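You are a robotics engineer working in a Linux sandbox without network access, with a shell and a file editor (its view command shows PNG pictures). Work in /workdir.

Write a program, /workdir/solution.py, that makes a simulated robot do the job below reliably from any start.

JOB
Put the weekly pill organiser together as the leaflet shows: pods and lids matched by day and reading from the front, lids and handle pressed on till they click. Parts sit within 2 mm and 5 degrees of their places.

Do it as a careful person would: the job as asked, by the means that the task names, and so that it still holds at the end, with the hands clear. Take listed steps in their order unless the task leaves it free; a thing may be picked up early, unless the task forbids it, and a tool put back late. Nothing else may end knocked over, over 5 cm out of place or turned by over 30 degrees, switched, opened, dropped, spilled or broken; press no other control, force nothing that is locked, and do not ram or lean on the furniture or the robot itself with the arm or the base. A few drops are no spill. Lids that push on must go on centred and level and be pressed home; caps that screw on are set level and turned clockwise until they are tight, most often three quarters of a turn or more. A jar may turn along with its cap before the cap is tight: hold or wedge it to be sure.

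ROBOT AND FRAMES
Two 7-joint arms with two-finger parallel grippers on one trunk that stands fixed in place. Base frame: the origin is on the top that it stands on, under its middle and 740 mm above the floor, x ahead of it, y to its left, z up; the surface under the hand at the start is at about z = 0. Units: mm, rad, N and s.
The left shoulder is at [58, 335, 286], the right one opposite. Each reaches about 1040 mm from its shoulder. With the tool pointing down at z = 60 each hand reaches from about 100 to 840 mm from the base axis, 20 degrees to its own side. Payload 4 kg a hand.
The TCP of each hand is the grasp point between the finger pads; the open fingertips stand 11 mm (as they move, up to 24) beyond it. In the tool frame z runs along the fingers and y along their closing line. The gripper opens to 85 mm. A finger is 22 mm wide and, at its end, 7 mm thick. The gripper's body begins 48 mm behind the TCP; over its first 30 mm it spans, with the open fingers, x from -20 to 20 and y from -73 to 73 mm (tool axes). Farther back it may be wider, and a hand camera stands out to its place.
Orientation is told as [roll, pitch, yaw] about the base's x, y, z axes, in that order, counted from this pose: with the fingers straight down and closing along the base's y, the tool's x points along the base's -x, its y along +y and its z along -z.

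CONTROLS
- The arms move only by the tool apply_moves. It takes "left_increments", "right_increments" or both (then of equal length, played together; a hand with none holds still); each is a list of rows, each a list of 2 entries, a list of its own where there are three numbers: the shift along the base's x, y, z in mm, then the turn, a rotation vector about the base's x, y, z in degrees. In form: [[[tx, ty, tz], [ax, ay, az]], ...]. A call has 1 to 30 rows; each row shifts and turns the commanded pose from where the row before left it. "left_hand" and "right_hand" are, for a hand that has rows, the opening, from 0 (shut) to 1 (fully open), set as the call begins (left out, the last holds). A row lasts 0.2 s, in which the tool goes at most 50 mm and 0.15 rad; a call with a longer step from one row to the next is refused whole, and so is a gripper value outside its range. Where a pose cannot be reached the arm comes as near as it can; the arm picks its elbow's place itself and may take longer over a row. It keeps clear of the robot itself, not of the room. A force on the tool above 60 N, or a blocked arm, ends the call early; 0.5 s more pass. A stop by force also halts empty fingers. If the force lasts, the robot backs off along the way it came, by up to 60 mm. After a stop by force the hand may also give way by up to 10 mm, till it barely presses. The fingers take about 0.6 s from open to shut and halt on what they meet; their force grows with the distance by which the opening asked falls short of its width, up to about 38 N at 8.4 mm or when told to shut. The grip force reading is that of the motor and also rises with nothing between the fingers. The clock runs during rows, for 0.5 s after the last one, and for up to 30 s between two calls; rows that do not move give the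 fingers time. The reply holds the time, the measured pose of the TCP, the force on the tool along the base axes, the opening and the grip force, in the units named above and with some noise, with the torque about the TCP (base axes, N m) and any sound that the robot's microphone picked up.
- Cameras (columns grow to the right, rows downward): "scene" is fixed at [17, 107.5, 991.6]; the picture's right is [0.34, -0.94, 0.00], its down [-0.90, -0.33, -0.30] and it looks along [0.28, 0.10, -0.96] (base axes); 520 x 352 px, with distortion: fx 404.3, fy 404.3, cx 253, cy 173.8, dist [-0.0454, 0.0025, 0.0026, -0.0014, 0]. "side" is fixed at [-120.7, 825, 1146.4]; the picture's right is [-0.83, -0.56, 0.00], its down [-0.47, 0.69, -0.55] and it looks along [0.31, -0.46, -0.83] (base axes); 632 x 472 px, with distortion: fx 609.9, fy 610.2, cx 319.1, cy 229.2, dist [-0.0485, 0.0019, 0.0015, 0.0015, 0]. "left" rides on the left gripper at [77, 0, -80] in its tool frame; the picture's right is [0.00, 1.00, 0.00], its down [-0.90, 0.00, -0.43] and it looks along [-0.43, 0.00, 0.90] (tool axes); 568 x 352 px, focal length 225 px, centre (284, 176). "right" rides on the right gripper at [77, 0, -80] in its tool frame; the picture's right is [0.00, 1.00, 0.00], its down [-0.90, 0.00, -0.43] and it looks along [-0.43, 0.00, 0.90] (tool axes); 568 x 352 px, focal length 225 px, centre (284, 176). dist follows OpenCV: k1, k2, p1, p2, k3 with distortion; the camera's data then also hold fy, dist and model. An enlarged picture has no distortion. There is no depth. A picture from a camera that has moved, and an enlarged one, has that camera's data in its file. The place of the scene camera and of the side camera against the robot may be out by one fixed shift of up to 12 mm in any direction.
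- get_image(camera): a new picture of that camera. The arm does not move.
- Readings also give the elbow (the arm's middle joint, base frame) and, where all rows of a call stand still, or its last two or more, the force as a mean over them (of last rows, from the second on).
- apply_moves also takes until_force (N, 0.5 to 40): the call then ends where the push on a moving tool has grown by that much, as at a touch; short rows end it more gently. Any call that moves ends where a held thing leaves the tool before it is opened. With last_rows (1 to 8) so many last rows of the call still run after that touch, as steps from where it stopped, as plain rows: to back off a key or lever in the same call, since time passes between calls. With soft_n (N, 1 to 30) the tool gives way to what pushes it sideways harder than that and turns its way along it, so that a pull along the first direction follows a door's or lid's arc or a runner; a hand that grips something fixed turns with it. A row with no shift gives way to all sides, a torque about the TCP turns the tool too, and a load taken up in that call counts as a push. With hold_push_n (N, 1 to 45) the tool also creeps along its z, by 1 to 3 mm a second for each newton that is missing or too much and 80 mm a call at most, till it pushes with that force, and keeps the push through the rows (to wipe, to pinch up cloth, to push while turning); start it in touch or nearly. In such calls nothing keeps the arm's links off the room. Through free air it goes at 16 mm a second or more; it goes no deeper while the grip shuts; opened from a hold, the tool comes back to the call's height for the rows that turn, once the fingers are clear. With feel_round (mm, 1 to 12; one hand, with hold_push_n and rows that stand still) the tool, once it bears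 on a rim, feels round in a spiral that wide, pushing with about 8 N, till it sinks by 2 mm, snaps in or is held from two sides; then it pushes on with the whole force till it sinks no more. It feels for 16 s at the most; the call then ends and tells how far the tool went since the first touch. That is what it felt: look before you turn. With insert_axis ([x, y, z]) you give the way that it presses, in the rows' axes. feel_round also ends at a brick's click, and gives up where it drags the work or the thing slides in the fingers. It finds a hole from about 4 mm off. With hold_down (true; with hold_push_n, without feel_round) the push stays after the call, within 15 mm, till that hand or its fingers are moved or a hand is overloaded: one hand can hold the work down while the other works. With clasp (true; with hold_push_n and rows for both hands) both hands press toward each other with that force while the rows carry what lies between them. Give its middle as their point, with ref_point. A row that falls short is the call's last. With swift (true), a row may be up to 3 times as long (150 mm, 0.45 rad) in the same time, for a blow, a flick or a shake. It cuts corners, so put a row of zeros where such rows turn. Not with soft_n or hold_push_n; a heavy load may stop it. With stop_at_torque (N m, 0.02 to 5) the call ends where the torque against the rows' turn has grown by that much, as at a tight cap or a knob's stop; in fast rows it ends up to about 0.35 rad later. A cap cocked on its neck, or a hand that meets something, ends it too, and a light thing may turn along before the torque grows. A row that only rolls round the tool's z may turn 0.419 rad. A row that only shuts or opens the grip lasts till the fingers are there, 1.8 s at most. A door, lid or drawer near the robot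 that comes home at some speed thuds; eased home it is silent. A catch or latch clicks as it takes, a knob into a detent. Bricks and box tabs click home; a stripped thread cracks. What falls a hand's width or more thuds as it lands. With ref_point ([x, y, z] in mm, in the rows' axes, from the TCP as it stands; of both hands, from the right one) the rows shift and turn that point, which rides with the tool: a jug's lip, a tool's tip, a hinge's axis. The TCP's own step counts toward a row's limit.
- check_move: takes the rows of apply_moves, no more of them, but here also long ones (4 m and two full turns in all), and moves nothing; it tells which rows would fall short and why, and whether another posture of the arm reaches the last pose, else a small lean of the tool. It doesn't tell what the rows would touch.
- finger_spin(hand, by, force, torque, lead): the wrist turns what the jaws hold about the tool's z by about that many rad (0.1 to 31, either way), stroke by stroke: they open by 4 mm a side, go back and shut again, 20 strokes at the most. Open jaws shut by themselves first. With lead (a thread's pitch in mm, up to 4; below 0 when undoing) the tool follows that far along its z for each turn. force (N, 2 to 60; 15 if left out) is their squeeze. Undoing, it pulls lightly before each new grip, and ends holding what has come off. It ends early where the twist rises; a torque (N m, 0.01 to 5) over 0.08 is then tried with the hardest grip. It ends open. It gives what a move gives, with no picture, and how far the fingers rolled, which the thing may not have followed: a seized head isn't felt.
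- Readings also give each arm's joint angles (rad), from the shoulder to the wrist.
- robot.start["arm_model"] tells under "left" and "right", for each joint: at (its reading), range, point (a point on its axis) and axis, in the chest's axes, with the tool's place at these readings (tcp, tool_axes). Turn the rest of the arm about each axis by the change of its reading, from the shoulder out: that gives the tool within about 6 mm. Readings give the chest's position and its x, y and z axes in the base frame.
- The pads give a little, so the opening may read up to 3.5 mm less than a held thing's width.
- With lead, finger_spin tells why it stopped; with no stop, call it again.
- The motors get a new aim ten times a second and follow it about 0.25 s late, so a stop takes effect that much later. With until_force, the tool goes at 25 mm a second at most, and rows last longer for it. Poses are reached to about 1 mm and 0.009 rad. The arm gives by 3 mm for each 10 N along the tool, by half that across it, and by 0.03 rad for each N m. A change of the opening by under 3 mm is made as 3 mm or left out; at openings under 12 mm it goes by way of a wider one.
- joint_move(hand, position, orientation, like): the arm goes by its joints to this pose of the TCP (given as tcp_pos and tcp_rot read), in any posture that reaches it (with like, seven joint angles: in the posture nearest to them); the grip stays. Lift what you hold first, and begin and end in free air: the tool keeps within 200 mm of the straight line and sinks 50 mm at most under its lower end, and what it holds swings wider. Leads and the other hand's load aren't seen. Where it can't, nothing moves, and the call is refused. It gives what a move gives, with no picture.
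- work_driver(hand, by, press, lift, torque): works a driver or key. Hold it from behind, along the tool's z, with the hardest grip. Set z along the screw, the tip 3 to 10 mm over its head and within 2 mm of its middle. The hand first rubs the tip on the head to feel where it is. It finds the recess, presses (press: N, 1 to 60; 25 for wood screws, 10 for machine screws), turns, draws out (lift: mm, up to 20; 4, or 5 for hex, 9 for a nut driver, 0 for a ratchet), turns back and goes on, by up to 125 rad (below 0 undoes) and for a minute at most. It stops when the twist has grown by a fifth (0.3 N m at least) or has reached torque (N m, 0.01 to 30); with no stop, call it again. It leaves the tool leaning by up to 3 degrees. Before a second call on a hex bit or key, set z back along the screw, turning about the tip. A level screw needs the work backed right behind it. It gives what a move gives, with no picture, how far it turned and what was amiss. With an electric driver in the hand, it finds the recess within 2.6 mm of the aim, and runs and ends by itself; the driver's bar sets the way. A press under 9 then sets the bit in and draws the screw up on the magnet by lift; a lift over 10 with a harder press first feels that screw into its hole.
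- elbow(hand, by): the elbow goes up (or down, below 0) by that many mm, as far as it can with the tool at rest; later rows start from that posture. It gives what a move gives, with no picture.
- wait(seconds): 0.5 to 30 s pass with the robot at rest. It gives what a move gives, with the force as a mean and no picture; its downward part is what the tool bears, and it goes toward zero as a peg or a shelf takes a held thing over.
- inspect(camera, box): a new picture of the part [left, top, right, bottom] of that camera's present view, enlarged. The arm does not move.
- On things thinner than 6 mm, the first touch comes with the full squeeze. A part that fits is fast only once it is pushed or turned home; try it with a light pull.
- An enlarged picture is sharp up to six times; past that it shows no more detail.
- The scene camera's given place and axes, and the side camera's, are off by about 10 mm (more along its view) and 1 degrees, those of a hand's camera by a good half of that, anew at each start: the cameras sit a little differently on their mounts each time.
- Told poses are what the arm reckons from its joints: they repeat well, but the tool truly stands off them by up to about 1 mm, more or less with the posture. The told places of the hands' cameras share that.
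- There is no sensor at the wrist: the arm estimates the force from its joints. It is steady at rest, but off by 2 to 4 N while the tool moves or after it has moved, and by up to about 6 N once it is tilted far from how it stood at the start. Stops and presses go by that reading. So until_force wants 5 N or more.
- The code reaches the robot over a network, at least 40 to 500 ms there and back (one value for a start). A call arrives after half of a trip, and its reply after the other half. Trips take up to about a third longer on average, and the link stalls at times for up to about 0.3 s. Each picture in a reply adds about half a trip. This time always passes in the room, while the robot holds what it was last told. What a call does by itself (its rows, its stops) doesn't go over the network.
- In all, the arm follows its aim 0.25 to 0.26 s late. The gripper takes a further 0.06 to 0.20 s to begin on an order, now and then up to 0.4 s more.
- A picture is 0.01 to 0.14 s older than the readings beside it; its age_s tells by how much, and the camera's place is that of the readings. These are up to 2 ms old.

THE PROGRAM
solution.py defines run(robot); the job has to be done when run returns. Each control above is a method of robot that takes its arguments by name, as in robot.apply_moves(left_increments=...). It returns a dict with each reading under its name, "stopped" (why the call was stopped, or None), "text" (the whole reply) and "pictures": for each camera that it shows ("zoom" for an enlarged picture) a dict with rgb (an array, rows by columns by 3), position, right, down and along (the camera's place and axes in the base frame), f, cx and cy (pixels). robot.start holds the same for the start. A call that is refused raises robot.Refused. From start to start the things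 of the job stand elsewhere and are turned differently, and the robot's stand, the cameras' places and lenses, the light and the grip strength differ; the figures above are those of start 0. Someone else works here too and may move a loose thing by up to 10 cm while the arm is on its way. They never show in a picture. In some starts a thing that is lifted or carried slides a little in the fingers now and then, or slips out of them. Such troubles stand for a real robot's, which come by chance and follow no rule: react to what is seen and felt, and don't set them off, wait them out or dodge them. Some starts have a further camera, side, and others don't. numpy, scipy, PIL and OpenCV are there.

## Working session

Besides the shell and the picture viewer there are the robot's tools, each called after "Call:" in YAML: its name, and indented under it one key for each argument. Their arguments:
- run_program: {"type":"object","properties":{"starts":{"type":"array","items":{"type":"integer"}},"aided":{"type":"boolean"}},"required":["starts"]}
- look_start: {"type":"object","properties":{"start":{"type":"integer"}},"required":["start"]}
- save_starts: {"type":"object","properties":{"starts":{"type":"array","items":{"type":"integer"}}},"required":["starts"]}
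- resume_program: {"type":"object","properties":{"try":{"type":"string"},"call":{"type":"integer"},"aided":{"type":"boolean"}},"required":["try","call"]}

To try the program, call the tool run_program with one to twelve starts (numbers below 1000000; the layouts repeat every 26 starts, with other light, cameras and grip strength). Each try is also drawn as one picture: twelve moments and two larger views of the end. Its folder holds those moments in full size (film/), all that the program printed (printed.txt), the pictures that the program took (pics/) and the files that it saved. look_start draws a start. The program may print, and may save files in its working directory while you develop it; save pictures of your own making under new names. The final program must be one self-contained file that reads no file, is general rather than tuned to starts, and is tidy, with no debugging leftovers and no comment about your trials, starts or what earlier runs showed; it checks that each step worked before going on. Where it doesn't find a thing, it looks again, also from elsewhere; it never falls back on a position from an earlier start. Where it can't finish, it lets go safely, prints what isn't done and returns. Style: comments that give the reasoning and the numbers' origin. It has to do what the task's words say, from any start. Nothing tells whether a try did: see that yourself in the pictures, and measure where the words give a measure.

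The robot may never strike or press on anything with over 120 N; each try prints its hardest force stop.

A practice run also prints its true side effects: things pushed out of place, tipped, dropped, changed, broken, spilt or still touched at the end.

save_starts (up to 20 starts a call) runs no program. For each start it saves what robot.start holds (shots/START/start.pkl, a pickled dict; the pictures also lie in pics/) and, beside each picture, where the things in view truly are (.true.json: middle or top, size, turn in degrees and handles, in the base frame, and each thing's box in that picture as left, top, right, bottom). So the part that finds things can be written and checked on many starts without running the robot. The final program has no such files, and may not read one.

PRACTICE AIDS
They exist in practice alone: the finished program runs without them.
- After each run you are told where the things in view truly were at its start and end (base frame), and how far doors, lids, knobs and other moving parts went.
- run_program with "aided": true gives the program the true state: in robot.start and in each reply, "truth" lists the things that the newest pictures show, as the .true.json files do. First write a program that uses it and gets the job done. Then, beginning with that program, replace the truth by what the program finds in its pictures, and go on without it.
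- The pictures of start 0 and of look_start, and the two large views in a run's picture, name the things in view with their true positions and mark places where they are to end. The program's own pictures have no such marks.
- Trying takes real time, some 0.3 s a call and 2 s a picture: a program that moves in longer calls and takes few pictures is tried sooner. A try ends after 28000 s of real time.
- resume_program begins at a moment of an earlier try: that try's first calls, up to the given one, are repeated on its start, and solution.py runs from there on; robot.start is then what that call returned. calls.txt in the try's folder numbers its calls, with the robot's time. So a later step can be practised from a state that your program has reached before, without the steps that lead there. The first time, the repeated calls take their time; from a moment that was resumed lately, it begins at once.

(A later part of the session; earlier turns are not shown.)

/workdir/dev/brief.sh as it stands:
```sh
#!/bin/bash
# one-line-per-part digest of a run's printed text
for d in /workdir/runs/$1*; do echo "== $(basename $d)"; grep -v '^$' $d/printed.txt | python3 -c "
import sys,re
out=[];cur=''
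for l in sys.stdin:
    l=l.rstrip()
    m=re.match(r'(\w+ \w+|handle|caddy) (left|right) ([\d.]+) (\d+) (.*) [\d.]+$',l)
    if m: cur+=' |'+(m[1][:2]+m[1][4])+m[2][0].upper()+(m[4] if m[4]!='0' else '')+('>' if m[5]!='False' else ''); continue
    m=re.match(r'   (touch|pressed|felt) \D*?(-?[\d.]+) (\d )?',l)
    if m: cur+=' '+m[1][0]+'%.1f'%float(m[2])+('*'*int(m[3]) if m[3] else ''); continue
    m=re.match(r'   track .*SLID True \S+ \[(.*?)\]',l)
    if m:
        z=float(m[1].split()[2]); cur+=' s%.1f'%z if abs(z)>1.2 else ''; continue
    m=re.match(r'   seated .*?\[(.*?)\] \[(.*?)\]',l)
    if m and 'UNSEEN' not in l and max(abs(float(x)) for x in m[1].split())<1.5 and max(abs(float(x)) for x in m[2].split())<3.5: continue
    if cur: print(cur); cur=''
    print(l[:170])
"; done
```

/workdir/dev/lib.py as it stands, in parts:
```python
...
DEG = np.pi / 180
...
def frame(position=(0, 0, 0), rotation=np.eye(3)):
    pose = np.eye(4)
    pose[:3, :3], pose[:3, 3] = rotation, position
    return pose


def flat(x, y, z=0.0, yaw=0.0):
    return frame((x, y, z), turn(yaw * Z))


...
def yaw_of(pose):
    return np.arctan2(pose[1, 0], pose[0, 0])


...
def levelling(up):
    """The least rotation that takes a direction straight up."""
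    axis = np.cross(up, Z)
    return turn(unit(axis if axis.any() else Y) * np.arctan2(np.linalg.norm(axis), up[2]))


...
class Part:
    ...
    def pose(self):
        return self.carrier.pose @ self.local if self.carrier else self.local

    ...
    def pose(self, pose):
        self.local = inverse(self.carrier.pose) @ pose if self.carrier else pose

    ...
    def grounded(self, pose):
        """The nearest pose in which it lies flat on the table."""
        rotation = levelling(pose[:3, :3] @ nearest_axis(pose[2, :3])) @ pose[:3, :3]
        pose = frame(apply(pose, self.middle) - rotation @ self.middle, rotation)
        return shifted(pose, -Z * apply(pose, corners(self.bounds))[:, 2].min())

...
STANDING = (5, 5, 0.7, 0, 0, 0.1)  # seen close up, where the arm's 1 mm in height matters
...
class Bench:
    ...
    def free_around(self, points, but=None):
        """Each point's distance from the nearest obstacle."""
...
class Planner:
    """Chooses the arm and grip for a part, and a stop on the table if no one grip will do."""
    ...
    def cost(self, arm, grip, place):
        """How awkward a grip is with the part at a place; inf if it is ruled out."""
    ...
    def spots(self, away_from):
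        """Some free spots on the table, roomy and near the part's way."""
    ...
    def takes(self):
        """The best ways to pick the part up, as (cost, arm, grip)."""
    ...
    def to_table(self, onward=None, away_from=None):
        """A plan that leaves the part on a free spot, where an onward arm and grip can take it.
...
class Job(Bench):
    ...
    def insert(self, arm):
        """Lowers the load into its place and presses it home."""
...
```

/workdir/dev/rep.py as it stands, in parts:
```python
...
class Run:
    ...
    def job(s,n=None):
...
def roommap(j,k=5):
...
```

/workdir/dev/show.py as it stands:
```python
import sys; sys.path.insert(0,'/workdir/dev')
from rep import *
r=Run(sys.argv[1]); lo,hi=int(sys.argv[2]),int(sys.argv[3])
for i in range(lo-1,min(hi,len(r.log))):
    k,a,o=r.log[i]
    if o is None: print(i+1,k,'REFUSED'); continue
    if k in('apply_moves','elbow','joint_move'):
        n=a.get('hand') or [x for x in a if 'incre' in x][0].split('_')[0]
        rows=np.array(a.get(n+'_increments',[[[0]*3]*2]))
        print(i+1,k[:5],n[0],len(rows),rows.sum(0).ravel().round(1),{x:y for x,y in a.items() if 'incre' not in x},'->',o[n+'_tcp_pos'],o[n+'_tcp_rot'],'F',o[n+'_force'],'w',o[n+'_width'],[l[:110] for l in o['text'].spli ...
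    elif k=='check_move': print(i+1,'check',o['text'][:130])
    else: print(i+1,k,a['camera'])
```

Call:
run_program:
  starts: [58,53,56,57,71,72]
  aided: true

```text
start 58: the program ran to its end; ended at 1566 s after 1070 calls; force stops 0; side effects: none; picture: runs/020_start58/film.png
truly, at the start (base frame, mm): pill caddy middle [154.0, 117.0, 9.0], turned 90.0 degrees; red day pod middle [138.0, 411.0, 14.0], turned -88.0 degrees; orange day pod middle [530.0, 467.0, 14.0], turned -63.0 degrees; yellow day pod middle [255.0, 370.0, 14.0], turned -77.0 degrees; green day pod middle [278.0, 498.0, 14.0], turned -68.0 degrees; blue day pod middle [352.0, 512.0, 14.0], turned -61.0 degrees; purple day pod middle [307.0, 278.0, 14.0], turned -120.0 degrees; pink day pod middle [392.0, 439.0, 14.0], turned 7.0 degrees; red pod lid middle [325.0, -95.0, 7.0], turned 96.0 degrees; orange pod lid middle [341.0, 121.0, 7.0], turned -80.0 degrees; yellow pod lid middle [357.0, 49.0, 7.0], turned -79.0 degrees; green pod lid middle [240.0, 8.0, 7.0], turned -109.0 degrees; blue pod lid middle [451.0, -12.0, 7.0], turned -68.0 degrees; purple pod lid middle [472.0, -83.0, 7.0], turned -59.0 degrees; pink pod lid middle [172.0, -101.0, 7.0], turned -117.0 degrees; caddy handle middle [447.0, 187.0, 32.0], turned -102.0 degrees
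truly, at the end (base frame, mm): pill caddy middle [184.0, 89.0, 9.0], turned 90.0 degrees; red day pod middle [178.0, -18.0, 19.0], turned 90.0 degrees; orange day pod middle [178.0, 17.0, 19.0], turned 90.0 degrees; yellow day pod middle [178.0, 53.0, 19.0], turned 90.0 degrees; green day pod middle [178.0, 89.0, 19.0], turned 90.0 degrees; blue day pod middle [178.0, 125.0, 19.0], turned 90.0 degrees; purple day pod middle [178.0, 162.0, 19.0], turned 90.0 degrees; pink day pod middle [178.0, 197.0, 19.0], turned 90.0 degrees; red pod lid middle [178.0, -18.0, 35.0], turned 90.0 degrees; orange pod lid middle [178.0, 17.0, 35.0], turned 90.0 degrees; yellow pod lid middle [178.0, 53.0, 35.0], turned 90.0 degrees; green pod lid middle [178.0, 89.0, 35.0], turned 90.0 degrees; blue pod lid middle [178.0, 125.0, 35.0], turned 90.0 degrees; purple pod lid middle [178.0, 162.0, 35.0], turned 90.0 degrees; pink pod lid middle [178.0, 197.0, 35.0], turned 90.0 degrees; caddy handle middle [178.0, 89.0, 37.0], turned -90.0 degrees

start 53: the program ran to its end; ended at 1501 s after 993 calls; force stops 0; side effects: none; picture: runs/020_start53/film.png
truly, at the start (base frame, mm): pill caddy middle [215.0, -55.0, 9.0], turned 170.0 degrees; red day pod middle [188.0, 294.0, 14.0], turned -148.0 degrees; orange day pod middle [480.0, 233.0, 14.0], turned 37.0 degrees; yellow day pod middle [136.0, 154.0, 14.0], turned -59.0 degrees; green day pod middle [270.0, 285.0, 14.0], turned -93.0 degrees; blue day pod middle [363.0, 338.0, 14.0], turned -66.0 degrees; purple day pod middle [226.0, 101.0, 14.0], turned -118.0 degrees; pink day pod middle [294.0, 198.0, 14.0], turned -71.0 degrees; red pod lid middle [328.0, -285.0, 7.0], turned -114.0 degrees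; orange pod lid middle [425.0, -171.0, 7.0], turned -72.0 degrees; yellow pod lid middle [138.0, -164.0, 7.0], turned -90.0 degrees; green pod lid middle [235.0, -175.0, 7.0], turned -53.0 degrees; blue pod lid middle [518.0, -236.0, 7.0], turned -71.0 degrees; purple pod lid middle [418.0, -269.0, 7.0], turned -92.0 degrees; pink pod lid middle [246.0, -314.0, 7.0], turned 0.0 degrees; caddy handle middle [409.0, 15.0, 32.0], turned -94.0 degrees
truly, at the end (base frame, mm): pill caddy middle [219.0, -56.0, 9.0], turned 170.0 degrees; red day pod middle [325.0, -81.0, 19.0], turned 170.0 degrees; orange day pod middle [289.0, -74.0, 19.0], turned 170.0 degrees; yellow day pod middle [254.0, -68.0, 19.0], turned 170.0 degrees; green day pod middle [218.0, -62.0, 19.0], turned 170.0 degrees; blue day pod middle [183.0, -56.0, 19.0], turned 170.0 degrees; purple day pod middle [148.0, -49.0, 19.0], turned 170.0 degrees; pink day pod middle [112.0, -43.0, 19.0], turned 171.0 degrees; red pod lid middle [325.0, -81.0, 35.0], turned 170.0 degrees; orange pod lid middle [289.0, -74.0, 35.0], turned 170.0 degrees; yellow pod lid middle [254.0, -68.0, 35.0], turned 170.0 degrees; green pod lid middle [218.0, -62.0, 35.0], turned 170.0 degrees; blue pod lid middle [183.0, -56.0, 35.0], turned 170.0 degrees; purple pod lid middle [50.0, -42.0, 16.0], turned -100.0 degrees; pink pod lid middle [246.0, -314.0, 7.0], turned 0.0 degrees; caddy handle middle [409.0, 15.0, 32.0], turned -94.0 degrees

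start 56: the program ran to its end; ended at 1558 s after 1018 calls; force stops 0; side effects: none; picture: runs/020_start56/film.png
truly, at the start (base frame, mm): pill caddy middle [254.0, 97.0, 9.0], turned -101.0 degrees; red day pod middle [157.0, 304.0, 14.0], turned -93.0 degrees; orange day pod middle [514.0, 366.0, 14.0], turned -78.0 degrees; yellow day pod middle [244.0, 346.0, 14.0], turned -134.0 degrees; green day pod middle [270.0, 426.0, 14.0], turned 64.0 degrees; blue day pod middle [421.0, 409.0, 14.0], turned -71.0 degrees; purple day pod middle [315.0, 339.0, 14.0], turned -94.0 degrees; pink day pod middle [370.0, 280.0, 14.0], turned -90.0 degrees; red pod lid middle [328.0, -193.0, 7.0], turned -98.0 degrees; orange pod lid middle [477.0, -12.0, 7.0], turned -83.0 degrees; yellow pod lid middle [231.0, -99.0, 7.0], turned -111.0 degrees; green pod lid middle [374.0, -131.0, 7.0], turned -85.0 degrees; blue pod lid middle [533.0, -149.0, 7.0], turned -81.0 degrees; purple pod lid middle [443.0, -124.0, 7.0], turned 98.0 degrees; pink pod lid middle [149.0, -175.0, 7.0], turned 58.0 degrees; caddy handle middle [406.0, 97.0, 32.0], turned -83.0 degrees
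truly, at the end (base frame, mm): pill caddy middle [256.0, 99.0, 9.0], turned -101.0 degrees; red day pod middle [282.0, 203.0, 19.0], turned -101.0 degrees; orange day pod middle [275.0, 169.0, 19.0], turned -101.0 degrees; yellow day pod middle [268.0, 133.0, 19.0], turned -101.0 degrees; green day pod middle [262.0, 98.0, 19.0], turned -101.0 degrees; blue day pod middle [254.0, 63.0, 19.0], turned -101.0 degrees; purple day pod middle [248.0, 27.0, 19.0], turned -101.0 degrees; pink day pod middle [241.0, -9.0, 19.0], turned -101.0 degrees; red pod lid middle [282.0, 203.0, 35.0], turned -101.0 degrees; orange pod lid middle [275.0, 169.0, 35.0], turned -101.0 degrees; yellow pod lid middle [269.0, 134.0, 36.0], turned -101.0 degrees; green pod lid middle [262.0, 98.0, 35.0], turned -101.0 degrees; blue pod lid middle [254.0, 63.0, 35.0], turned -101.0 degrees; purple pod lid middle [248.0, 27.0, 35.0], turned -101.0 degrees; pink pod lid middle [241.0, -9.0, 35.0], turned -101.0 degrees; caddy handle middle [261.0, 98.0, 37.0], turned 79.0 degrees

start 57: the program ran to its end; ended at 997 s after 694 calls; force stops 0; side effects: none; picture: runs/020_start57/film.png
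truly, at the start (base frame, mm): pill caddy middle [232.0, 1.0, 9.0], turned -97.0 degrees; red day pod middle [122.0, 214.0, 14.0], turned -51.0 degrees; orange day pod middle [502.0, 284.0, 14.0], turned 66.0 degrees; yellow day pod middle [241.0, 203.0, 14.0], turned -88.0 degrees; green day pod middle [296.0, 310.0, 14.0], turned -132.0 degrees; blue day pod middle [407.0, 304.0, 14.0], turned -81.0 degrees; purple day pod middle [310.0, 200.0, 14.0], turned -170.0 degrees; pink day pod middle [413.0, 220.0, 14.0], turned -113.0 degrees; red pod lid middle [320.0, -264.0, 7.0], turned -99.0 degrees; orange pod lid middle [412.0, -213.0, 7.0], turned -92.0 degrees; yellow pod lid middle [124.0, -137.0, 7.0], turned -101.0 degrees; green pod lid middle [247.0, -196.0, 7.0], turned -96.0 degrees; blue pod lid middle [544.0, -258.0, 7.0], turned -20.0 degrees; purple pod lid middle [460.0, -283.0, 7.0], turned -119.0 degrees; pink pod lid middle [201.0, -314.0, 7.0], turned -73.0 degrees; caddy handle middle [406.0, -29.0, 32.0], turned -103.0 degrees
truly, at the end (base frame, mm): pill caddy middle [232.0, 1.0, 9.0], turned -97.0 degrees; red day pod middle [251.0, 108.0, 19.0], turned -97.0 degrees; orange day pod middle [247.0, 72.0, 19.0], turned -97.0 degrees; yellow day pod middle [121.0, 73.0, 14.0], turned 60.0 degrees; green day pod middle [296.0, 310.0, 14.0], turned -132.0 degrees; blue day pod middle [407.0, 304.0, 14.0], turned -81.0 degrees; purple day pod middle [310.0, 200.0, 14.0], turned -170.0 degrees; pink day pod middle [413.0, 220.0, 14.0], turned -113.0 degrees; red pod lid middle [320.0, -264.0, 7.0], turned -99.0 degrees; orange pod lid middle [412.0, -213.0, 7.0], turned -92.0 degrees; yellow pod lid middle [124.0, -137.0, 7.0], turned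 -101.0 degrees; green pod lid middle [247.0, -196.0, 7.0], turned -96.0 degrees; blue pod lid middle [544.0, -258.0, 7.0], turned -20.0 degrees; purple pod lid middle [460.0, -283.0, 7.0], turned -119.0 degrees; pink pod lid middle [201.0, -314.0, 7.0], turned -73.0 degrees; caddy handle middle [406.0, -29.0, 32.0], turned -103.0 degrees

start 71: the program ran to its end; ended at 1656 s after 934 calls; force stops 0; side effects: none; picture: runs/020_start71/film.png
truly, at the start (base frame, mm): pill caddy middle [323.0, -54.0, 9.0], turned -99.0 degrees; red day pod middle [138.0, 245.0, 14.0], turned 158.0 degrees; orange day pod middle [497.0, 203.0, 14.0], turned -121.0 degrees; yellow day pod middle [223.0, 141.0, 14.0], turned -60.0 degrees; green day pod middle [260.0, 236.0, 14.0], turned -77.0 degrees; blue day pod middle [349.0, 255.0, 14.0], turned -96.0 degrees; purple day pod middle [325.0, 180.0, 14.0], turned -96.0 degrees; pink day pod middle [400.0, 136.0, 14.0], turned -79.0 degrees; red pod lid middle [273.0, -376.0, 7.0], turned -91.0 degrees; orange pod lid middle [481.0, -186.0, 7.0], turned -21.0 degrees; yellow pod lid middle [163.0, -271.0, 7.0], turned -102.0 degrees; green pod lid middle [202.0, -172.0, 7.0], turned -70.0 degrees; blue pod lid middle [483.0, -272.0, 7.0], turned 76.0 degrees; purple pod lid middle [344.0, -266.0, 7.0], turned -64.0 degrees; pink pod lid middle [169.0, -335.0, 7.0], turned -94.0 degrees; caddy handle middle [424.0, -70.0, 32.0], turned -93.0 degrees
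truly, at the end (base frame, mm): pill caddy middle [324.0, -55.0, 9.0], turned -99.0 degrees; red day pod middle [347.0, 51.0, 19.0], turned -99.0 degrees; orange day pod middle [341.0, 16.0, 19.0], turned -99.0 degrees; yellow day pod middle [336.0, -21.0, 19.0], turned -99.0 degrees; green day pod middle [330.0, -56.0, 19.0], turned -99.0 degrees; blue day pod middle [325.0, -91.0, 19.0], turned -98.0 degrees; purple day pod middle [319.0, -127.0, 19.0], turned -99.0 degrees; pink day pod middle [314.0, -163.0, 19.0], turned -99.0 degrees; red pod lid middle [347.0, 51.0, 35.0], turned -99.0 degrees; orange pod lid middle [341.0, 16.0, 35.0], turned -99.0 degrees; yellow pod lid middle [336.0, -21.0, 35.0], turned -99.0 degrees; green pod lid middle [330.0, -56.0, 35.0], turned -99.0 degrees; blue pod lid middle [325.0, -91.0, 35.0], turned -98.0 degrees; purple pod lid middle [319.0, -127.0, 35.0], turned -99.0 degrees; pink pod lid middle [314.0, -163.0, 36.0], turned -99.0 degrees; caddy handle middle [330.0, -56.0, 37.0], turned -99.0 degrees

start 72: the program ran to its end; ended at 1294 s after 899 calls; force stops 0; side effects: none; picture: runs/020_start72/film.png
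truly, at the start (base frame, mm): pill caddy middle [171.0, 159.0, 9.0], turned 175.0 degrees; red day pod middle [166.0, 314.0, 14.0], turned -96.0 degrees; orange day pod middle [505.0, 391.0, 14.0], turned -131.0 degrees; yellow day pod middle [143.0, 254.0, 14.0], turned -116.0 degrees; green day pod middle [267.0, 409.0, 14.0], turned -115.0 degrees; blue day pod middle [352.0, 372.0, 14.0], turned -100.0 degrees; purple day pod middle [281.0, 304.0, 14.0], turned -109.0 degrees; pink day pod middle [460.0, 262.0, 14.0], turned -121.0 degrees; red pod lid middle [333.0, -200.0, 7.0], turned -120.0 degrees; orange pod lid middle [478.0, 6.0, 7.0], turned -104.0 degrees; yellow pod lid middle [119.0, -6.0, 7.0], turned -76.0 degrees; green pod lid middle [206.0, 13.0, 7.0], turned -76.0 degrees; blue pod lid middle [490.0, -163.0, 7.0], turned -69.0 degrees; purple pod lid middle [302.0, -39.0, 7.0], turned -101.0 degrees; pink pod lid middle [144.0, -163.0, 7.0], turned -75.0 degrees; caddy handle middle [418.0, 72.0, 32.0], turned -87.0 degrees
truly, at the end (base frame, mm): pill caddy middle [166.0, 164.0, 9.0], turned 174.0 degrees; red day pod middle [273.0, 147.0, 19.0], turned 174.0 degrees; orange day pod middle [237.0, 150.0, 19.0], turned 175.0 degrees; yellow day pod middle [201.0, 154.0, 19.0], turned 174.0 degrees; green day pod middle [165.0, 158.0, 19.0], turned 174.0 degrees; blue day pod middle [130.0, 162.0, 19.0], turned 174.0 degrees; purple day pod middle [94.0, 166.0, 19.0], turned 174.0 degrees; pink day pod middle [58.0, 170.0, 19.0], turned 174.0 degrees; red pod lid middle [274.0, 147.0, 36.0], turned 174.0 degrees; orange pod lid middle [237.0, 150.0, 35.0], turned 175.0 degrees; yellow pod lid middle [201.0, 154.0, 35.0], turned 174.0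 degrees; green pod lid middle [165.0, 158.0, 35.0], turned 174.0 degrees; blue pod lid middle [130.0, 162.0, 35.0], turned 174.0 degrees; purple pod lid middle [94.0, 166.0, 35.0], turned 174.0 degrees; pink pod lid middle [58.0, 170.0, 35.0], turned 174.0 degrees; caddy handle middle [166.0, 158.0, 37.0], turned 174.0 degrees
```

```bash
cd /workdir/dev; ./brief.sh 020 | grep -v 'DROPPED\|FAKE'
```

```text
== 020_start53
survey 90 168.9 missing []
 |MOpR t-0.2 |TUpR
   fallen 153 TUE pod 0.91 [279. -68.  32.] up [-0.78 -0.26  0.57] [([278.0, -69.0, 32.0], 55)]
 |TUpL12> |TUpR t0.2 |WEpR t-0.1 |THpR t-0.1 |FRpL t4.7 p4.4 f4.4 p4.3 s-4.1 t0.7 |SApR t0.3 |SUpR12
   fallen 378 SUN pod 1.0 [102. -35.  30.] up [-0.19  0.31  0.93] [([100.0, -36.0, 30.0], 21)]
 |SUpR> |SUpR12 t1.6 |MOlR
   fallen 468 MON lid 1.06 [299.  -1.   6.] up [ 0. -0.  1.] [([297.0, -2.0, 7.0], 0)]
 |MOlL t0.3 p-1.1* |TUlR
   fallen 538 TUE lid 1.0 [288. -80.  40.] up [-0.  0.  1.] [([286.0, -81.0, 40.0], 0)]
 |TUlR> |TUlR t1.0 p-0.6* |WElL s-4.6
   fallen 643 WED lid 0.93 [254. -75.  38.] up [ 0.63 -0.64  0.44] [([253.0, -74.0, 37.0], 64)]
 |WElL500>
WED lid: the left hand has no clear way
 |WElL512> |WElL> |WElR t0.4 p-1.3* |THlL
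   fallen 800 THU lid 0.97 [210. -55.  40.] up [-0.12  0.13  0.98] [([209.0, -54.0, 39.0], 10)]
 |THlL> |THlL t0.9 p-0.6* |FRlR
   fallen 897 FRI lid 1.0 [134. -37.  39.] up [0.01 0.01 1.  ] [([132.0, -38.0, 40.0], 0)]
 |FRlR> |FRlR t1.1 p-0.8* |SAlR
   fallen 990 SAT lid 0.89 [ 52. -41.  16.] up [-0.   -0.38 -0.93] [([50.0, -42.0, 16.0], 158)]
SAT lid: no grip on the SAT lid is free
SAT lid: no grip on the SAT lid is free
SAT lid: no grip on the SAT lid is free
SAT lid: no grip on the SAT lid is free
Stopped: no grip on the SAT lid is free. Not in place: SAT lid, SUN lid, handle
END {'check_move': 300, 'apply_moves': 472, 'joint_move': 26, 'get_image': 97, 'elbow': 15, 'inspect': 83} cpu 221
== 020_start56
survey 82 157.4 missing []
 |MOpR12> |MOpR
   fallen 141 MON pod 1.05 [155. 125.  17.] up [1. 0. 0.] [([155.0, 125.0, 16.0], 90)]
 |MOpR500> |MOpR> |MOpR t10.3 p-0.1 |TUpL t-0.1 |WEpR t-0.2 |THpL12 t0.1 |FRpL t0.4 |SApL t-0.0 |SUpL t-0.0 |MOlL
   fallen 421 MON lid 0.87 [221. 262.   7.] up [ 0.  0. -1.] [([220.0, 262.0, 7.0], 180)]
 |MOlR100> |MOlR512> |MOlL> |MOlL t1.1
 p8.7* |TUlL> |TUlR t0.7 p-0.7* |WElR t0.7
 p8.9* |THlR
   fallen 728 THU lid 1.06 [176.  25.   7.] up [0. 0. 1.] [([176.0, 26.0, 7.0], 0)]
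 |THlR t0.8 p-0.8* |FRlR24
   fallen 814 FRI lid 0.85 [243.  21.  33.] up [ 0.    1.   -0.01] [([244.0, 22.0, 33.0], 90)]
 |FRlR500> |FRlR> |FRlR t1.1 p-0.5* |SAlR t0.5 p-1.1* |SUlL t0.9 p-0.9* |halL
 |halL t0.6 p-0.9*
The organiser is together.
END {'check_move': 303, 'apply_moves': 480, 'joint_move': 29, 'get_image': 88, 'elbow': 48, 'inspect': 70} cpu 179
== 020_start57
survey 86 159.9 missing []
 |MOpR t-0.4 |TUpL t0.3 |WEpR
   fallen 183 WED pod 0.94 [197. -54.  31.] up [-0. -0. -1.] [([198.0, -56.0, 31.0], 180)]
 |WEpR500> |WEpR512> |WEpR500> |WEpR500> |WEpR500> |WEpR500> |WEpR500> |WEpR500> |WEpR500> |WEpR500> |WEpR500> |WEpR500> |WEpR500> |WEpR500> |WEpR500> |WEpR500> |WEpR500> |WEpR500> |WEpR500>
Stopped: the WED pod gets no nearer to its place. Not in place: WED pod, THU pod, FRI pod, SAT pod, SUN pod, MON lid, TUE lid, WED lid, THU lid, FRI lid, SAT lid, SUN lid
END {'check_move': 246, 'apply_moves': 354, 'get_image': 51, 'joint_move': 5, 'elbow': 6, 'inspect': 32} cpu 183
== 020_start58
survey 84 159.2 missing []
 |MOpL35> |MOpR45 t0.3
  ! 139 right hand out of reach, approached as far as the arm can: row 1 (row 1: the arm would meet the other arm; short by 20.0 mm and 0.0 rad)
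  ! 140 right hand out of reach, approached as far as the arm can: row 1 (row 1: the arm would meet the other arm; short by 20.0 mm and 0.0 rad)
 |TUpL> s-3.1 |TUpR12 t10.6 p10.3 f0.3 |WEpR12 t0.1 |THpL12 t0.6 |FRpL12
   fallen 301 FRI pod 0.92 [148. 154.  25.] up [-0.74  0.    0.67] [([148.0, 154.0, 26.0], 47)]
 |FRpR> |FRpL12> |FRpR t0.0 |SApL24 t-0.2 |SUpL> |SUpR12 t0.1 |THlR>
   fallen 529 THU lid 1.03 [255. 104.   6.] up [0. 0. 1.] [([254.0, 105.0, 7.0], 0)]
 |cayR6> |MOlR t0.8 p-0.9* |TUlR
   fallen 601 TUE lid 1.0 [179.  -7.  47.] up [-0.    0.01  1.  ] [([179.0, -6.0, 48.0], 0)]
 |TUlR> |TUlR t1.1 p-0.7* |WElR> |WElR t1.6 p0.4* |THlR> |THlR t0.3 p-1.1* |FRlR
   fallen 792 FRI lid 0.96 [175.  72.  47.] up [ 0.01 -0.01  1.  ] [([175.0, 73.0, 48.0], 0)]
 |FRlR> |FRlR t0.7 p-0.6* |SAlR
   fallen 878 SAT lid 0.91 [186. 160.  38.] up [0.75 0.66 0.04] [([186.0, 161.0, 39.0], 88)]
 |SAlR512> |SAlL> s-2.2 |SAlR s-5.2 t0.3 p-1.3* |SUlR
SUN lid: the right hand has no clear way
   fallen 1019 SUN lid 1.06 [332.  24.   6.] up [-0. -0.  1.] [([332.0, 25.0, 7.0], 0)]
 |SUlR t1.0 p-0.6* |halR t0.7 p-0.8*
The organiser is together.
END {'check_move': 313, 'apply_moves': 539, 'joint_move': 35, 'get_image': 95, 'elbow': 9, 'inspect': 79} cpu 184
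== 020_start71
survey 87 198.1 missing []
 |MOpR t-0.5 |TUpR t0.1 |WEpR t0.3 |THpR t-0.4 |FRpL t0.3 |SApL t0.0 |SUpL t0.0 |MOlL12
   fallen 309 MON lid 0.93 [343.  64.  39.] up [-0.08 -0.13  0.99] [([343.0, 64.0, 39.0], 10)]
 |MOlL> |MOlL t1.0
 p8.9* |TUlR t0.7 p-0.9* |WElL12
   fallen 449 WED lid 1.02 [355. -20.  40.] up [-0.01  0.01  1.  ] [([355.0, -19.0, 40.0], 0)]
 |WElL> |WElL t2.7 p-0.6* |THlL t2.6 p-2.2* |FRlR
   fallen 567 FRI lid 0.99 [ 328. -110.   39.] up [ 0.02 -0.    1.  ] [([328.0, -109.0, 40.0], 0)]
 |FRlR> |FRlR t0.8 p-0.8* |SAlR
   fallen 654 SAT lid 0.88 [ 314. -168.   32.] up [ 0.    0.78 -0.62] [([314.0, -167.0, 32.0], 128)]
 |SAlL512> s-2.5 |SAlL> |SAlL t0.2 p-1.0* |SUlL12> |SUlL
   fallen 845 SUN lid 1.01 [ 361. -229.    6.] up [-0.  0.  1.] [([361.0, -228.0, 7.0], 0)]
 |SUlL24> |SUlL t1.1
 p9.0* |halL t1.1
 p15.1*
The organiser is together.
END {'check_move': 271, 'apply_moves': 467, 'joint_move': 20, 'get_image': 86, 'elbow': 19, 'inspect': 71} cpu 163
== 020_start72
survey 84 162.5 missing []
 |MOpR12> |MOpR t-0.3 |TUpL t-0.0 |WEpR> |WEpR t10.5 p0.1 |THpR12 t10.2 p-0.5 |FRpR12 t-0.1 |SApR t0.4 |SUpR12 t-0.2 |MOlR
   fallen 369 MON lid 0.44 [262. 140.  34.] up [ 0.32 -0.64  0.7 ] [([266.0, 147.0, 40.0], 0)]
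   fallen 384 MON lid 0.35 [254. 127.  41.] up [0.96 0.27 0.  ] [([266.0, 147.0, 40.0], 0)]
   fallen 399 MON lid 0.41 [252. 140.  33.] up [ 0.26 -0.52  0.82] [([266.0, 147.0, 40.0], 0)]
   fallen 436 MON lid 0.36 [247. 158.  38.] up [-0.43  0.27  0.86] [([266.0, 147.0, 40.0], 0)]
MON lid: the MON lid is nowhere to be seen
   fallen 486 MON lid 0.91 [267. 148.  39.] up [ 0.   -0.01  1.  ] [([266.0, 147.0, 40.0], 0)]
 |MOlL> |MOlL t1.4
 p9.6* |TUlR> |TUlR t3.6 p1.1 f1.3 p-0.5* |WElR12>
   fallen 653 WED lid 1.06 [189. -84.   6.] up [ 0. -0.  1.] [([189.0, -85.0, 7.0], 0)]
 |WElR t1.1 p-0.4* |THlR t1.1 p-0.5* |FRlR t4.7 p4.1 f0.7* |SAlR
   fallen 762 SAT lid 0.98 [ 90. 145.  39.] up [ 0. -0.  1.] [([89.0, 144.0, 40.0], 0)]
 |SAlR> |SAlR t3.6 p3.2 f0.0* |SUlL> |SUlR t1.0 p-0.5* |halR t0.7
 p14.3*
The organiser is together.
END {'check_move': 247, 'apply_moves': 448, 'get_image': 99, 'joint_move': 17, 'elbow': 12, 'inspect': 76} cpu 184
```

```bash
cd /workdir/dev
cat > /tmp/a.py <<'EOF'
import sys; sys.path.insert(0,'/workdir/dev')
from rep import *
r=Run('020_start57')
for e in r.ev:
    if 180<e['n']<330 and tuple(e['sizes'])==STANDING and e['kind']=='pod': print(e['n'],e['after'][:3,3],e['after'][2,:3],round(yaw_of(e['after'])/DEG)); n=e['n']
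j=r.job(n); j.active=j.arms[1]; j.engage=lambda a:None
p=j.parts[2]
pl=Planner(j,p)
for c,arm,g in pl.takes: print(round(c),arm.name,g.width,g.cost,g.up,(p.pose@g.tool)[:3,2])
print([(s[:2].tolist(),round(j.free_around(s[None],p)[0])) for s in pl.spots(None)])
for c,arm,g in pl.takes[:3]:
    print([round(min(999,min(pl.cost(arm,g,p.grounded(flat(*spot, yaw) @ frame(rotation=levelling(g.up)))) for yaw in np.arange(12)*30*DEG))) for spot in pl.spots(None)])
x=pl.to_table(); print(x.arm.name,x.grip.cost,x.spot[:3,3])
cv2.imwrite('/tmp/a.png',roommap(j,4))
EOF
python3 /tmp/a.py; python3 show.py 020_start57 300 330 | grep check | cut -c1-170; python3 show.py 020_start58 990 1003 | cut -c1-220
```

```text
207 [197.15 -54.27  45.36] [-0. -0. -1.] 100
229 [119.72  60.36  28.37] [-0.  0. -1.] 60
257 [120.38  74.04  28.47] [-0.  0. -1.] 60
284 [120.11  75.16  28.22] [-0. -0. -1.] 60
310 [119.6   74.43  28.28] [-0.  0. -1.] 59
40 right 50.0 0 [ 1. -0. -0.] [-0.35 -0.61 -0.71]
65 right 50.0 50 [ 1. -0. -0.] [-0.35 -0.61 -0.71]
250 right 50.0 500.0 [-0. -0. -1.] [-0. -0. -1.]
256 right 50.0 512.0 [-0. -0. -1.] [-0.1  -0.18 -0.98]
261 left 50.0 500.0 [-0. -0. -1.] [-0. -0. -1.]
[([120.0, 75.0], 84), ([120.0, 15.0], 71), ([90.0, 150.0], 123), ([120.0, -45.0], 70), ([345.0, 30.0], 73), ([345.0, 90.0], 66), ([330.0, -30.0], 65), ([60.0, 75.0], 46)]
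[20, 23, 18, 999, 19, 17, 21, 25]
[22, 25, 19, 999, 21, 19, 22, 26]
[0, 999, 0, 999, 0, 0, 0, 999]
right 500.0 [120.  75.  28.]
300 check every row is in reach
302 check every row is in reach
303 check every row is in reach
305 check every row is in reach
306 check every row is in reach
308 check every row is in reach
316 check every row is in reach
324 check every row is in reach
325 check every row is in reach
326 check every row is in reach
327 check every row is in reach
329 check every row is in reach
330 check every row is in reach
990 get_image right
991 apply r 4 [  0.3   0.2 -24.4  -0.    0.   -0.1] {} -> [172.6, -101.5, 41.3] [0.001, -0.005, -2.044] F [1.0, 2.8, 2.7] w 60.5 []
992 apply r 5 [  0.    0.  -14.7   0.   -0.    0. ] {'until_force': 7} -> [172.9, -101.3, 27.0] [0.001, -0.005, -2.044] F [0.3, 1.2, 1.9] w 60.5 []
993 apply r 1 [0. 0. 0. 0. 0. 0.] {'right_hand': 0.0} -> [172.9, -101.4, 27.0] [-0.003, -0.001, -2.046] F [2.9, 2.4, 3.0] w 50.0 []
994 apply r 3 [ 0.  0. 40.  0.  0.  0.] {} -> [172.9, -101.1, 67.5] [-0.003, -0.001, -2.046] F [-0.4, 1.4, -1.0] w 50.0 []
995 check every row is in reach
996 check every row is in reach
997 apply r 9 [146.3 176.   26.6 -18.9  10.2  29.9] {} -> [319.2, 74.4, 93.6] [-0.11, -0.349, -1.487] F [0.8, 2.4, 1.6] w 50.0 []
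998 apply r 1 [0. 0. 0. 0. 0. 0.] {'right_hand': 0.8235294117647058} -> [319.1, 74.3, 93.7] [-0.11, -0.349, -1.487] F [1.4, 1.9, 1.9] w 69.9 []
999 apply r 1 [0. 0. 0. 0. 0. 0.] {'right_hand': 0.9400000000000001} -> [319.0, 74.3, 93.6] [-0.11, -0.349, -1.487] F [1.3, 1.9, 1.7] w 80.0 []
1000 apply r 2 [ 0.  0. 40.  0.  0.  0.] {} -> [318.9, 74.7, 134.4] [-0.11, -0.347, -1.487] F [1.0, 2.0, 0.3] w 80.0 []
1001 get_image right
1002 check every row is in reach
1003 apply r 5 [ -1.3 -57.4  66.1  20.1  -5.2  -3.4] {} -> [317.4, 16.3, 199.8] [0.002, -0.003, -1.568] F [0.0, 1.3, 1.6] w 80.0 []
```

View /tmp/a.png

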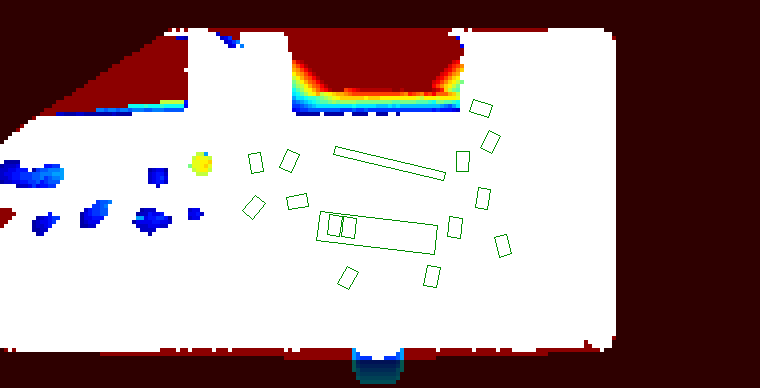

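```bash
cd /workdir/dev; wc -l src/*.py; cat /tmp/a.py; cat ed.py; cat build.sh
```

```text
   143 src/10_base.py
   183 src/20_parts.py
   636 src/30_vision.py
    77 src/40_room.py
   228 src/50_arm.py
   146 src/60_bench.py
   216 src/65_plan.py
   489 src/70_job.py
  2118 total
import sys; sys.path.insert(0,'/workdir/dev')
from rep import *
r=Run('020_start57')
for e in r.ev:
    if 180<e['n']<330 and tuple(e['sizes'])==STANDING and e['kind']=='pod': print(e['n'],e['after'][:3,3],e['after'][2,:3],round(yaw_of(e['after'])/DEG)); n=e['n']
j=r.job(n); j.active=j.arms[1]; j.engage=lambda a:None
p=j.parts[2]
pl=Planner(j,p)
for c,arm,g in pl.takes: print(round(c),arm.name,g.width,g.cost,g.up,(p.pose@g.tool)[:3,2])
print([(s[:2].tolist(),round(j.free_around(s[None],p)[0])) for s in pl.spots(None)])
for c,arm,g in pl.takes[:3]:
    print([round(min(999,min(pl.cost(arm,g,p.grounded(flat(*spot, yaw) @ frame(rotation=levelling(g.up)))) for yaw in np.arange(12)*30*DEG))) for spot in pl.spots(None)])
x=pl.to_table(); print(x.arm.name,x.grip.cost,x.spot[:3,3])
cv2.imwrite('/tmp/a.png',roommap(j,4))
import glob
def _p(f): return glob.glob('/workdir/dev/src/'+f+'*')[0] if f[0].isdigit() else '/workdir/dev/'+f
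def sub(f,*pairs):
    p=_p(f); s=open(p).read()
    for a,b in zip(pairs[::2],pairs[1::2]):
        assert s.count(a)==1,(f,a,s.count(a)); s=s.replace(a,b)
    open(p,'w').write(s)
def span(f,a,b,new):
    """replace from text a up to (not including) text b (None: end)"""
    p=_p(f); s=open(p).read(); assert s.count(a)==1,(f,a,s.count(a)); i=s.index(a); j=s.index(b,i+1) if b else len(s)
    open(p,'w').write(s[:i]+new+s[j:])
#!/bin/bash
# lib: only dev/lib.py; final: clean solution; default: with debug hooks
cd /workdir; cat dev/src/*.py > dev/lib.py; python3 -c "import ast;ast.parse(open('dev/lib.py').read())" || exit 1
case "$1" in lib) ;; final) cp dev/lib.py solution.py;; *) cat dev/lib.py dev/debug.py | sed "s/^DROP = 0/DROP = ${1:-0}/" > solution.py;; esac
```

```bash
cd /workdir/dev; cat src/65_plan.py
```

```text
# ------------------------------------------------------------- choosing grips

FINGER_ROOM = 10  # the fingers open this much wider than the part, or half that in a tight spot
# tool: its pose in the part's frame. up: the part's axis that is up when it is put down.
Grip = namedtuple("Grip", "tool width cost up room", defaults=[FINGER_ROOM])
Plan = namedtuple("Plan", "part arm grip spot")  # spot: a pose on the table, or None for the seat

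PADS = 18 * Z  # where the pads bear on a part, in the tool's frame
APPROACH = 40  # the last picture is taken this far above a grip or a seat
# How far the pads reach down a part: those on a pod must end above the caddy, those on
# a lid above the pod, and the handle's bar goes well inside them.
BITE = {"caddy": 12, "pod": 12, "lid": 6.7, "handle": 16}


def grips_of(part, up):
    """Yields the ways to take a part between two opposite faces, with that axis of it up.

    Costs are in degrees of lean.
    """
    longest = nearest_axis(np.ptp(part.bounds, axis=0))
    pad = grid(np.linspace(-11, 11, 23), [0], np.linspace(-36, 0, 37)).reshape(-1, 3)
    for closing, lean in itertools.product((X, Y, Z, -X, -Y, -Z),
                                           (0, 12, -12, 24, -24, 35, -35, 45, -45)):
        if closing @ up:
            continue
        side = np.cross(closing, up)
        rotation = turn(lean * DEG * closing) @ np.c_[-side, closing, -up]
        # Leaning 45 degrees one way and then the other, the hand rolls a part a quarter over.
        next_up = np.sign(lean) * side
        rolls = abs(lean) == 45 and (next_up[2] == 1 or up[2] == -1 and closing @ longest != 0)
        blocks, bite = part.boxes[:1], BITE[part.kind]
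        if rolls and part.kind == "handle":
            blocks = part.boxes[1:]
        if closing[2] and part.kind == "lid":  # on its edge, it is held by its top and its plug
            blocks, bite = [part.bounds], 12
        for block in blocks:
            size, middle = np.ptp(block, axis=0), block.mean(0)
            width, height = size @ np.abs(closing), size @ np.abs(up)
            if width + FINGER_ROOM > 85:
                continue
            face = (pad + Z * tip_reach(width)) @ rotation.T
            if rolls:  # the pads end just above the table, before and after
                shift = sum(way * (2 - size @ np.abs(way) / 2 - (face @ way).min())
                            for way in (up, next_up))
                # With its camera underneath, the hand needs a lot of bare table to put it down.
                yield Grip(frame(middle + shift, rotation), width,
                           100 * (rotation[:, 0] @ next_up < 0), next_up)
                continue
            shift = up * (height / 2 - bite - (face @ up).min())
            bearing = face[np.abs((face + shift) @ up) < height / 2].mean(0)
            for offset in (0, 60, -60, 120, -120) if part.kind == "caddy" else (0,):
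                yield Grip(frame(middle + shift + side * (offset - bearing @ side), rotation),
                           width, abs(lean) + abs(offset) / 10 + 500 * (up[2] < 1), up)


def way_in(tool):
    """The direction nearest to straight up in which the pads slide off a part."""
    return unit(Z - tool[2, 1] * tool[:3, 1])


class Planner:
    """Chooses the arm and grip for a part, and a stop on the table if no one grip will do."""

    def __init__(self, bench, part):
        self.bench, self.part = bench, part
        self.seat = bench.caddy.pose @ part.seat
        self.gaps, self.verdicts = {}, {}

    def cost(self, arm, grip, place):
        """How awkward a grip is with the part at a place; inf if it is ruled out."""
        tool = place @ grip.tool
        poses = [shifted(tool, way_in(tool) * rise) for rise in (0, 15, APPROACH)]
        if not (arm.reaches(tool) and arm.reaches(poses[-1])):
            return np.inf
        if (key := (tool.tobytes(), grip.room)) not in self.gaps:
            self.gaps[key] = self.bench.clearance(poses, grip.width + grip.room, but=self.part)
        if (spare := self.gaps[key]) < -1:
            return np.inf
        span = np.linalg.norm(arm.wrist(tool))
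        return (3 * max(0, 5 - spare) + 40 * max(0, -spare) + 0.3 * max(0, REACH[0] + 15 - span)
                + 0.25 * arm.twist(tool) ** 4 + 30 * abs(tool[2, 1]))

    def confirmed(self, arm, grip, place):
        """Whether the robot itself finds the grip possible, with the other arm aside."""
        goal = place @ grip.tool
        key = arm.name, goal.tobytes()
        if key not in self.verdicts:
            self.bench.engage(arm)
            legs = self.bench.route(arm, shifted(goal, way_in(goal) * APPROACH), [goal])
            self.verdicts[key] = bool(legs)
        return self.verdicts[key]

    def spots(self, away_from):
        """Some free spots on the table, roomy and near the part's way."""
        points = grid(np.arange(60, 600, 15), np.arange(-660, 661, 15), [12]).reshape(-1, 3)
        room = self.bench.free_around(points, self.part)
        if away_from is not None:
            room[np.linalg.norm(points - away_from, axis=1) < 130] = 0
        detour = sum(np.linalg.norm(points - p[:3, 3], axis=1) for p in (self.part.pose, self.seat))
        spans = [np.linalg.norm((points - arm.shoulder)[:, :2], axis=1) for arm in self.bench.arms]
        shared = (np.min(spans, 0) > REACH[0]) & (np.max(spans, 0) < REACH[1] - 20)
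        ample = 70 if self.part.up[2] == 1 else 170  # for fingers, or for a hand that leans
        score = np.where(room > 42, 8 * np.minimum(room, ample) - detour + 400 * shared, -np.inf)
        for _ in range(8):
            if score.max() > -np.inf:
                spot = points[score.argmax()]
                score[np.linalg.norm(points - spot, axis=1) < 50] = -np.inf
                yield spot

    def room_at(self, place):
        """The gap round the part at a place, wherever it isn't already."""
        points = apply(place, skin([self.part.bounds], 9))
        gaps = self.bench.free_around(points, self.part)
        return gaps[self.part.distance(points) > 1].min(initial=99)

    def cost_of_taking(self, arm, grip, pose):
        return self.cost(arm, grip, pose) + 3 * (arm is not self.bench.active)

    @cached_property
    def takes(self):
        """The best ways to pick the part up, as (cost, arm, grip)."""
        part = self.part
        if (arm := part.carrier) in self.bench.arms:
            return [(0, arm, Grip(inverse(part.local), arm.opening, 0, part.up))]
        grips = [grip for up in (X, Y, Z, -X, -Y, -Z) if part.pose[2, :3] @ up > 0.45
                 for grip in grips_of(part, up)]
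        if not part.lies_flat:  # the pads may meet it a little askew: they square it as they shut
            cants = [frame(PADS, turn(angle * DEG * X)) @ frame(-PADS) for angle in (12, -12)]
            grips += [grip._replace(tool=grip.tool @ cant, cost=grip.cost + 50)
                      for grip in grips for cant in cants]
        else:
            grips += [grip._replace(room=FINGER_ROOM / 2, cost=grip.cost + 50) for grip in grips]
        options = [(self.cost_of_taking(arm, grip, part.pose) + grip.cost / 2, arm, grip)
                   for arm in self.bench.arms for grip in grips]
        possible = (take for take in cheapest(options) if self.confirmed(*take[1:], part.pose))
        return list(itertools.islice(possible, 2 if part.stands else 5))

    def to_table(self, onward=None, away_from=None):
        """A plan that leaves the part on a free spot, where an onward arm and grip can take it.

        One that won't be upright yet goes where it can be rolled on.
        """
        options = []
        for rank, spot in enumerate(self.spots(away_from)):
            here = []
            for (cost, arm, grip), yaw in itertools.product(self.takes, np.arange(12) * 30 * DEG):
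                place = self.part.grounded(flat(*spot, yaw) @ frame(rotation=levelling(grip.up)))
                if onward and self.cost(*onward, place) > 15 or self.room_at(place) < 12:
                    continue
                cost += 5 * rank + self.cost(arm, grip, place)
                ways = [onward or (arm, grip)]
                if grip.up[2] < 1 and cost < np.inf:
                    ways = [(other, roll) for roll in grips_of(self.part, grip.up)
                            if not roll.up @ grip.up for other in self.bench.arms]
                here += [(cost + self.cost(*way, place) + way[1].cost, arm, grip, way, place)
                         for way in ways]
            options += cheapest(here)[:3]
        for _, arm, grip, way, place in cheapest(options):
            if self.confirmed(arm, grip, place) and self.confirmed(*way, place):
                return Plan(self.part, arm, grip, place)
        return None

    @cached_property
    def puts(self):
        """The ways to hold the part at its seat, as (cost, arm, grip)."""
        # Between their neighbours, pods and lids can only be held by their ends.
        return cheapest((self.cost(arm, grip, self.seat) + grip.cost, arm, grip)
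                        for arm in self.bench.arms for grip in grips_of(self.part, Z)
                        if abs(grip.tool[1, 1]) > 0.9)

    def seat_is_open(self):
        return any(self.confirmed(arm, grip, self.seat) for _, arm, grip in self.puts)

    def to_seat(self):
        """A plan that takes the part to its seat, or to a stop on the way there."""
        poses, stop_cost = [self.part.pose], 30
        if self.part.kind == "handle":  # it fits either way round, and easily topples at a stop
            poses, stop_cost = poses + [poses[0] @ HALF_TURN], 100
        options = [(put + self.cost_of_taking(arm, grip, pose), arm, grip, pose)
                   for put, arm, grip in self.puts for pose in poses]
        options += [(put + stop_cost, arm, grip, None) for put, arm, grip in self.puts]
        for _, arm, grip, pose in cheapest(options):
            if not self.confirmed(arm, grip, self.seat):
                continue
            if pose is None and (plan := self.to_table((arm, grip))):
                return plan
            if pose is not None and self.confirmed(arm, grip, pose):
                self.part.pose = pose
                return Plan(self.part, arm, grip, None)
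        return None

    def to_clear(self, place):
        """A plan that puts aside the loose part nearest to a place, out of the fingers' way."""
        hull = apply(place, skin(self.part.boxes, 9))
        loose = [p for p in self.bench.parts if p is not self.part and p.carrier is None]
        for distance, other in cheapest((p.distance(hull).min(), p) for p in loose):
            if distance < 60 and (plan := Planner(self.bench, other).to_table(None, place[:3, 3])):
                return plan
        return None

    def to_slide(self, room_with):
        """A plan that slides the caddy to where room_with(its pose) is largest."""
        start, options = self.part.pose, []
        for bearing in np.arange(24) * 15 * DEG:
            for distance in (14, 28, 42):  # under 5 cm, it is still in its place
                place = shifted(start, distance * turn(bearing * Z)[:, 0])
                if self.room_at(place) < 5:
                    break
                options.append((room_with(start) - room_with(place), place))
        for (loss, place), (_, arm, grip) in itertools.product(cheapest(options), self.takes):
            if (loss < -5 and self.cost(arm, grip, place) < np.inf
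                    and self.confirmed(arm, grip, place)):
                return Plan(self.part, arm, grip, place)
        return None
```

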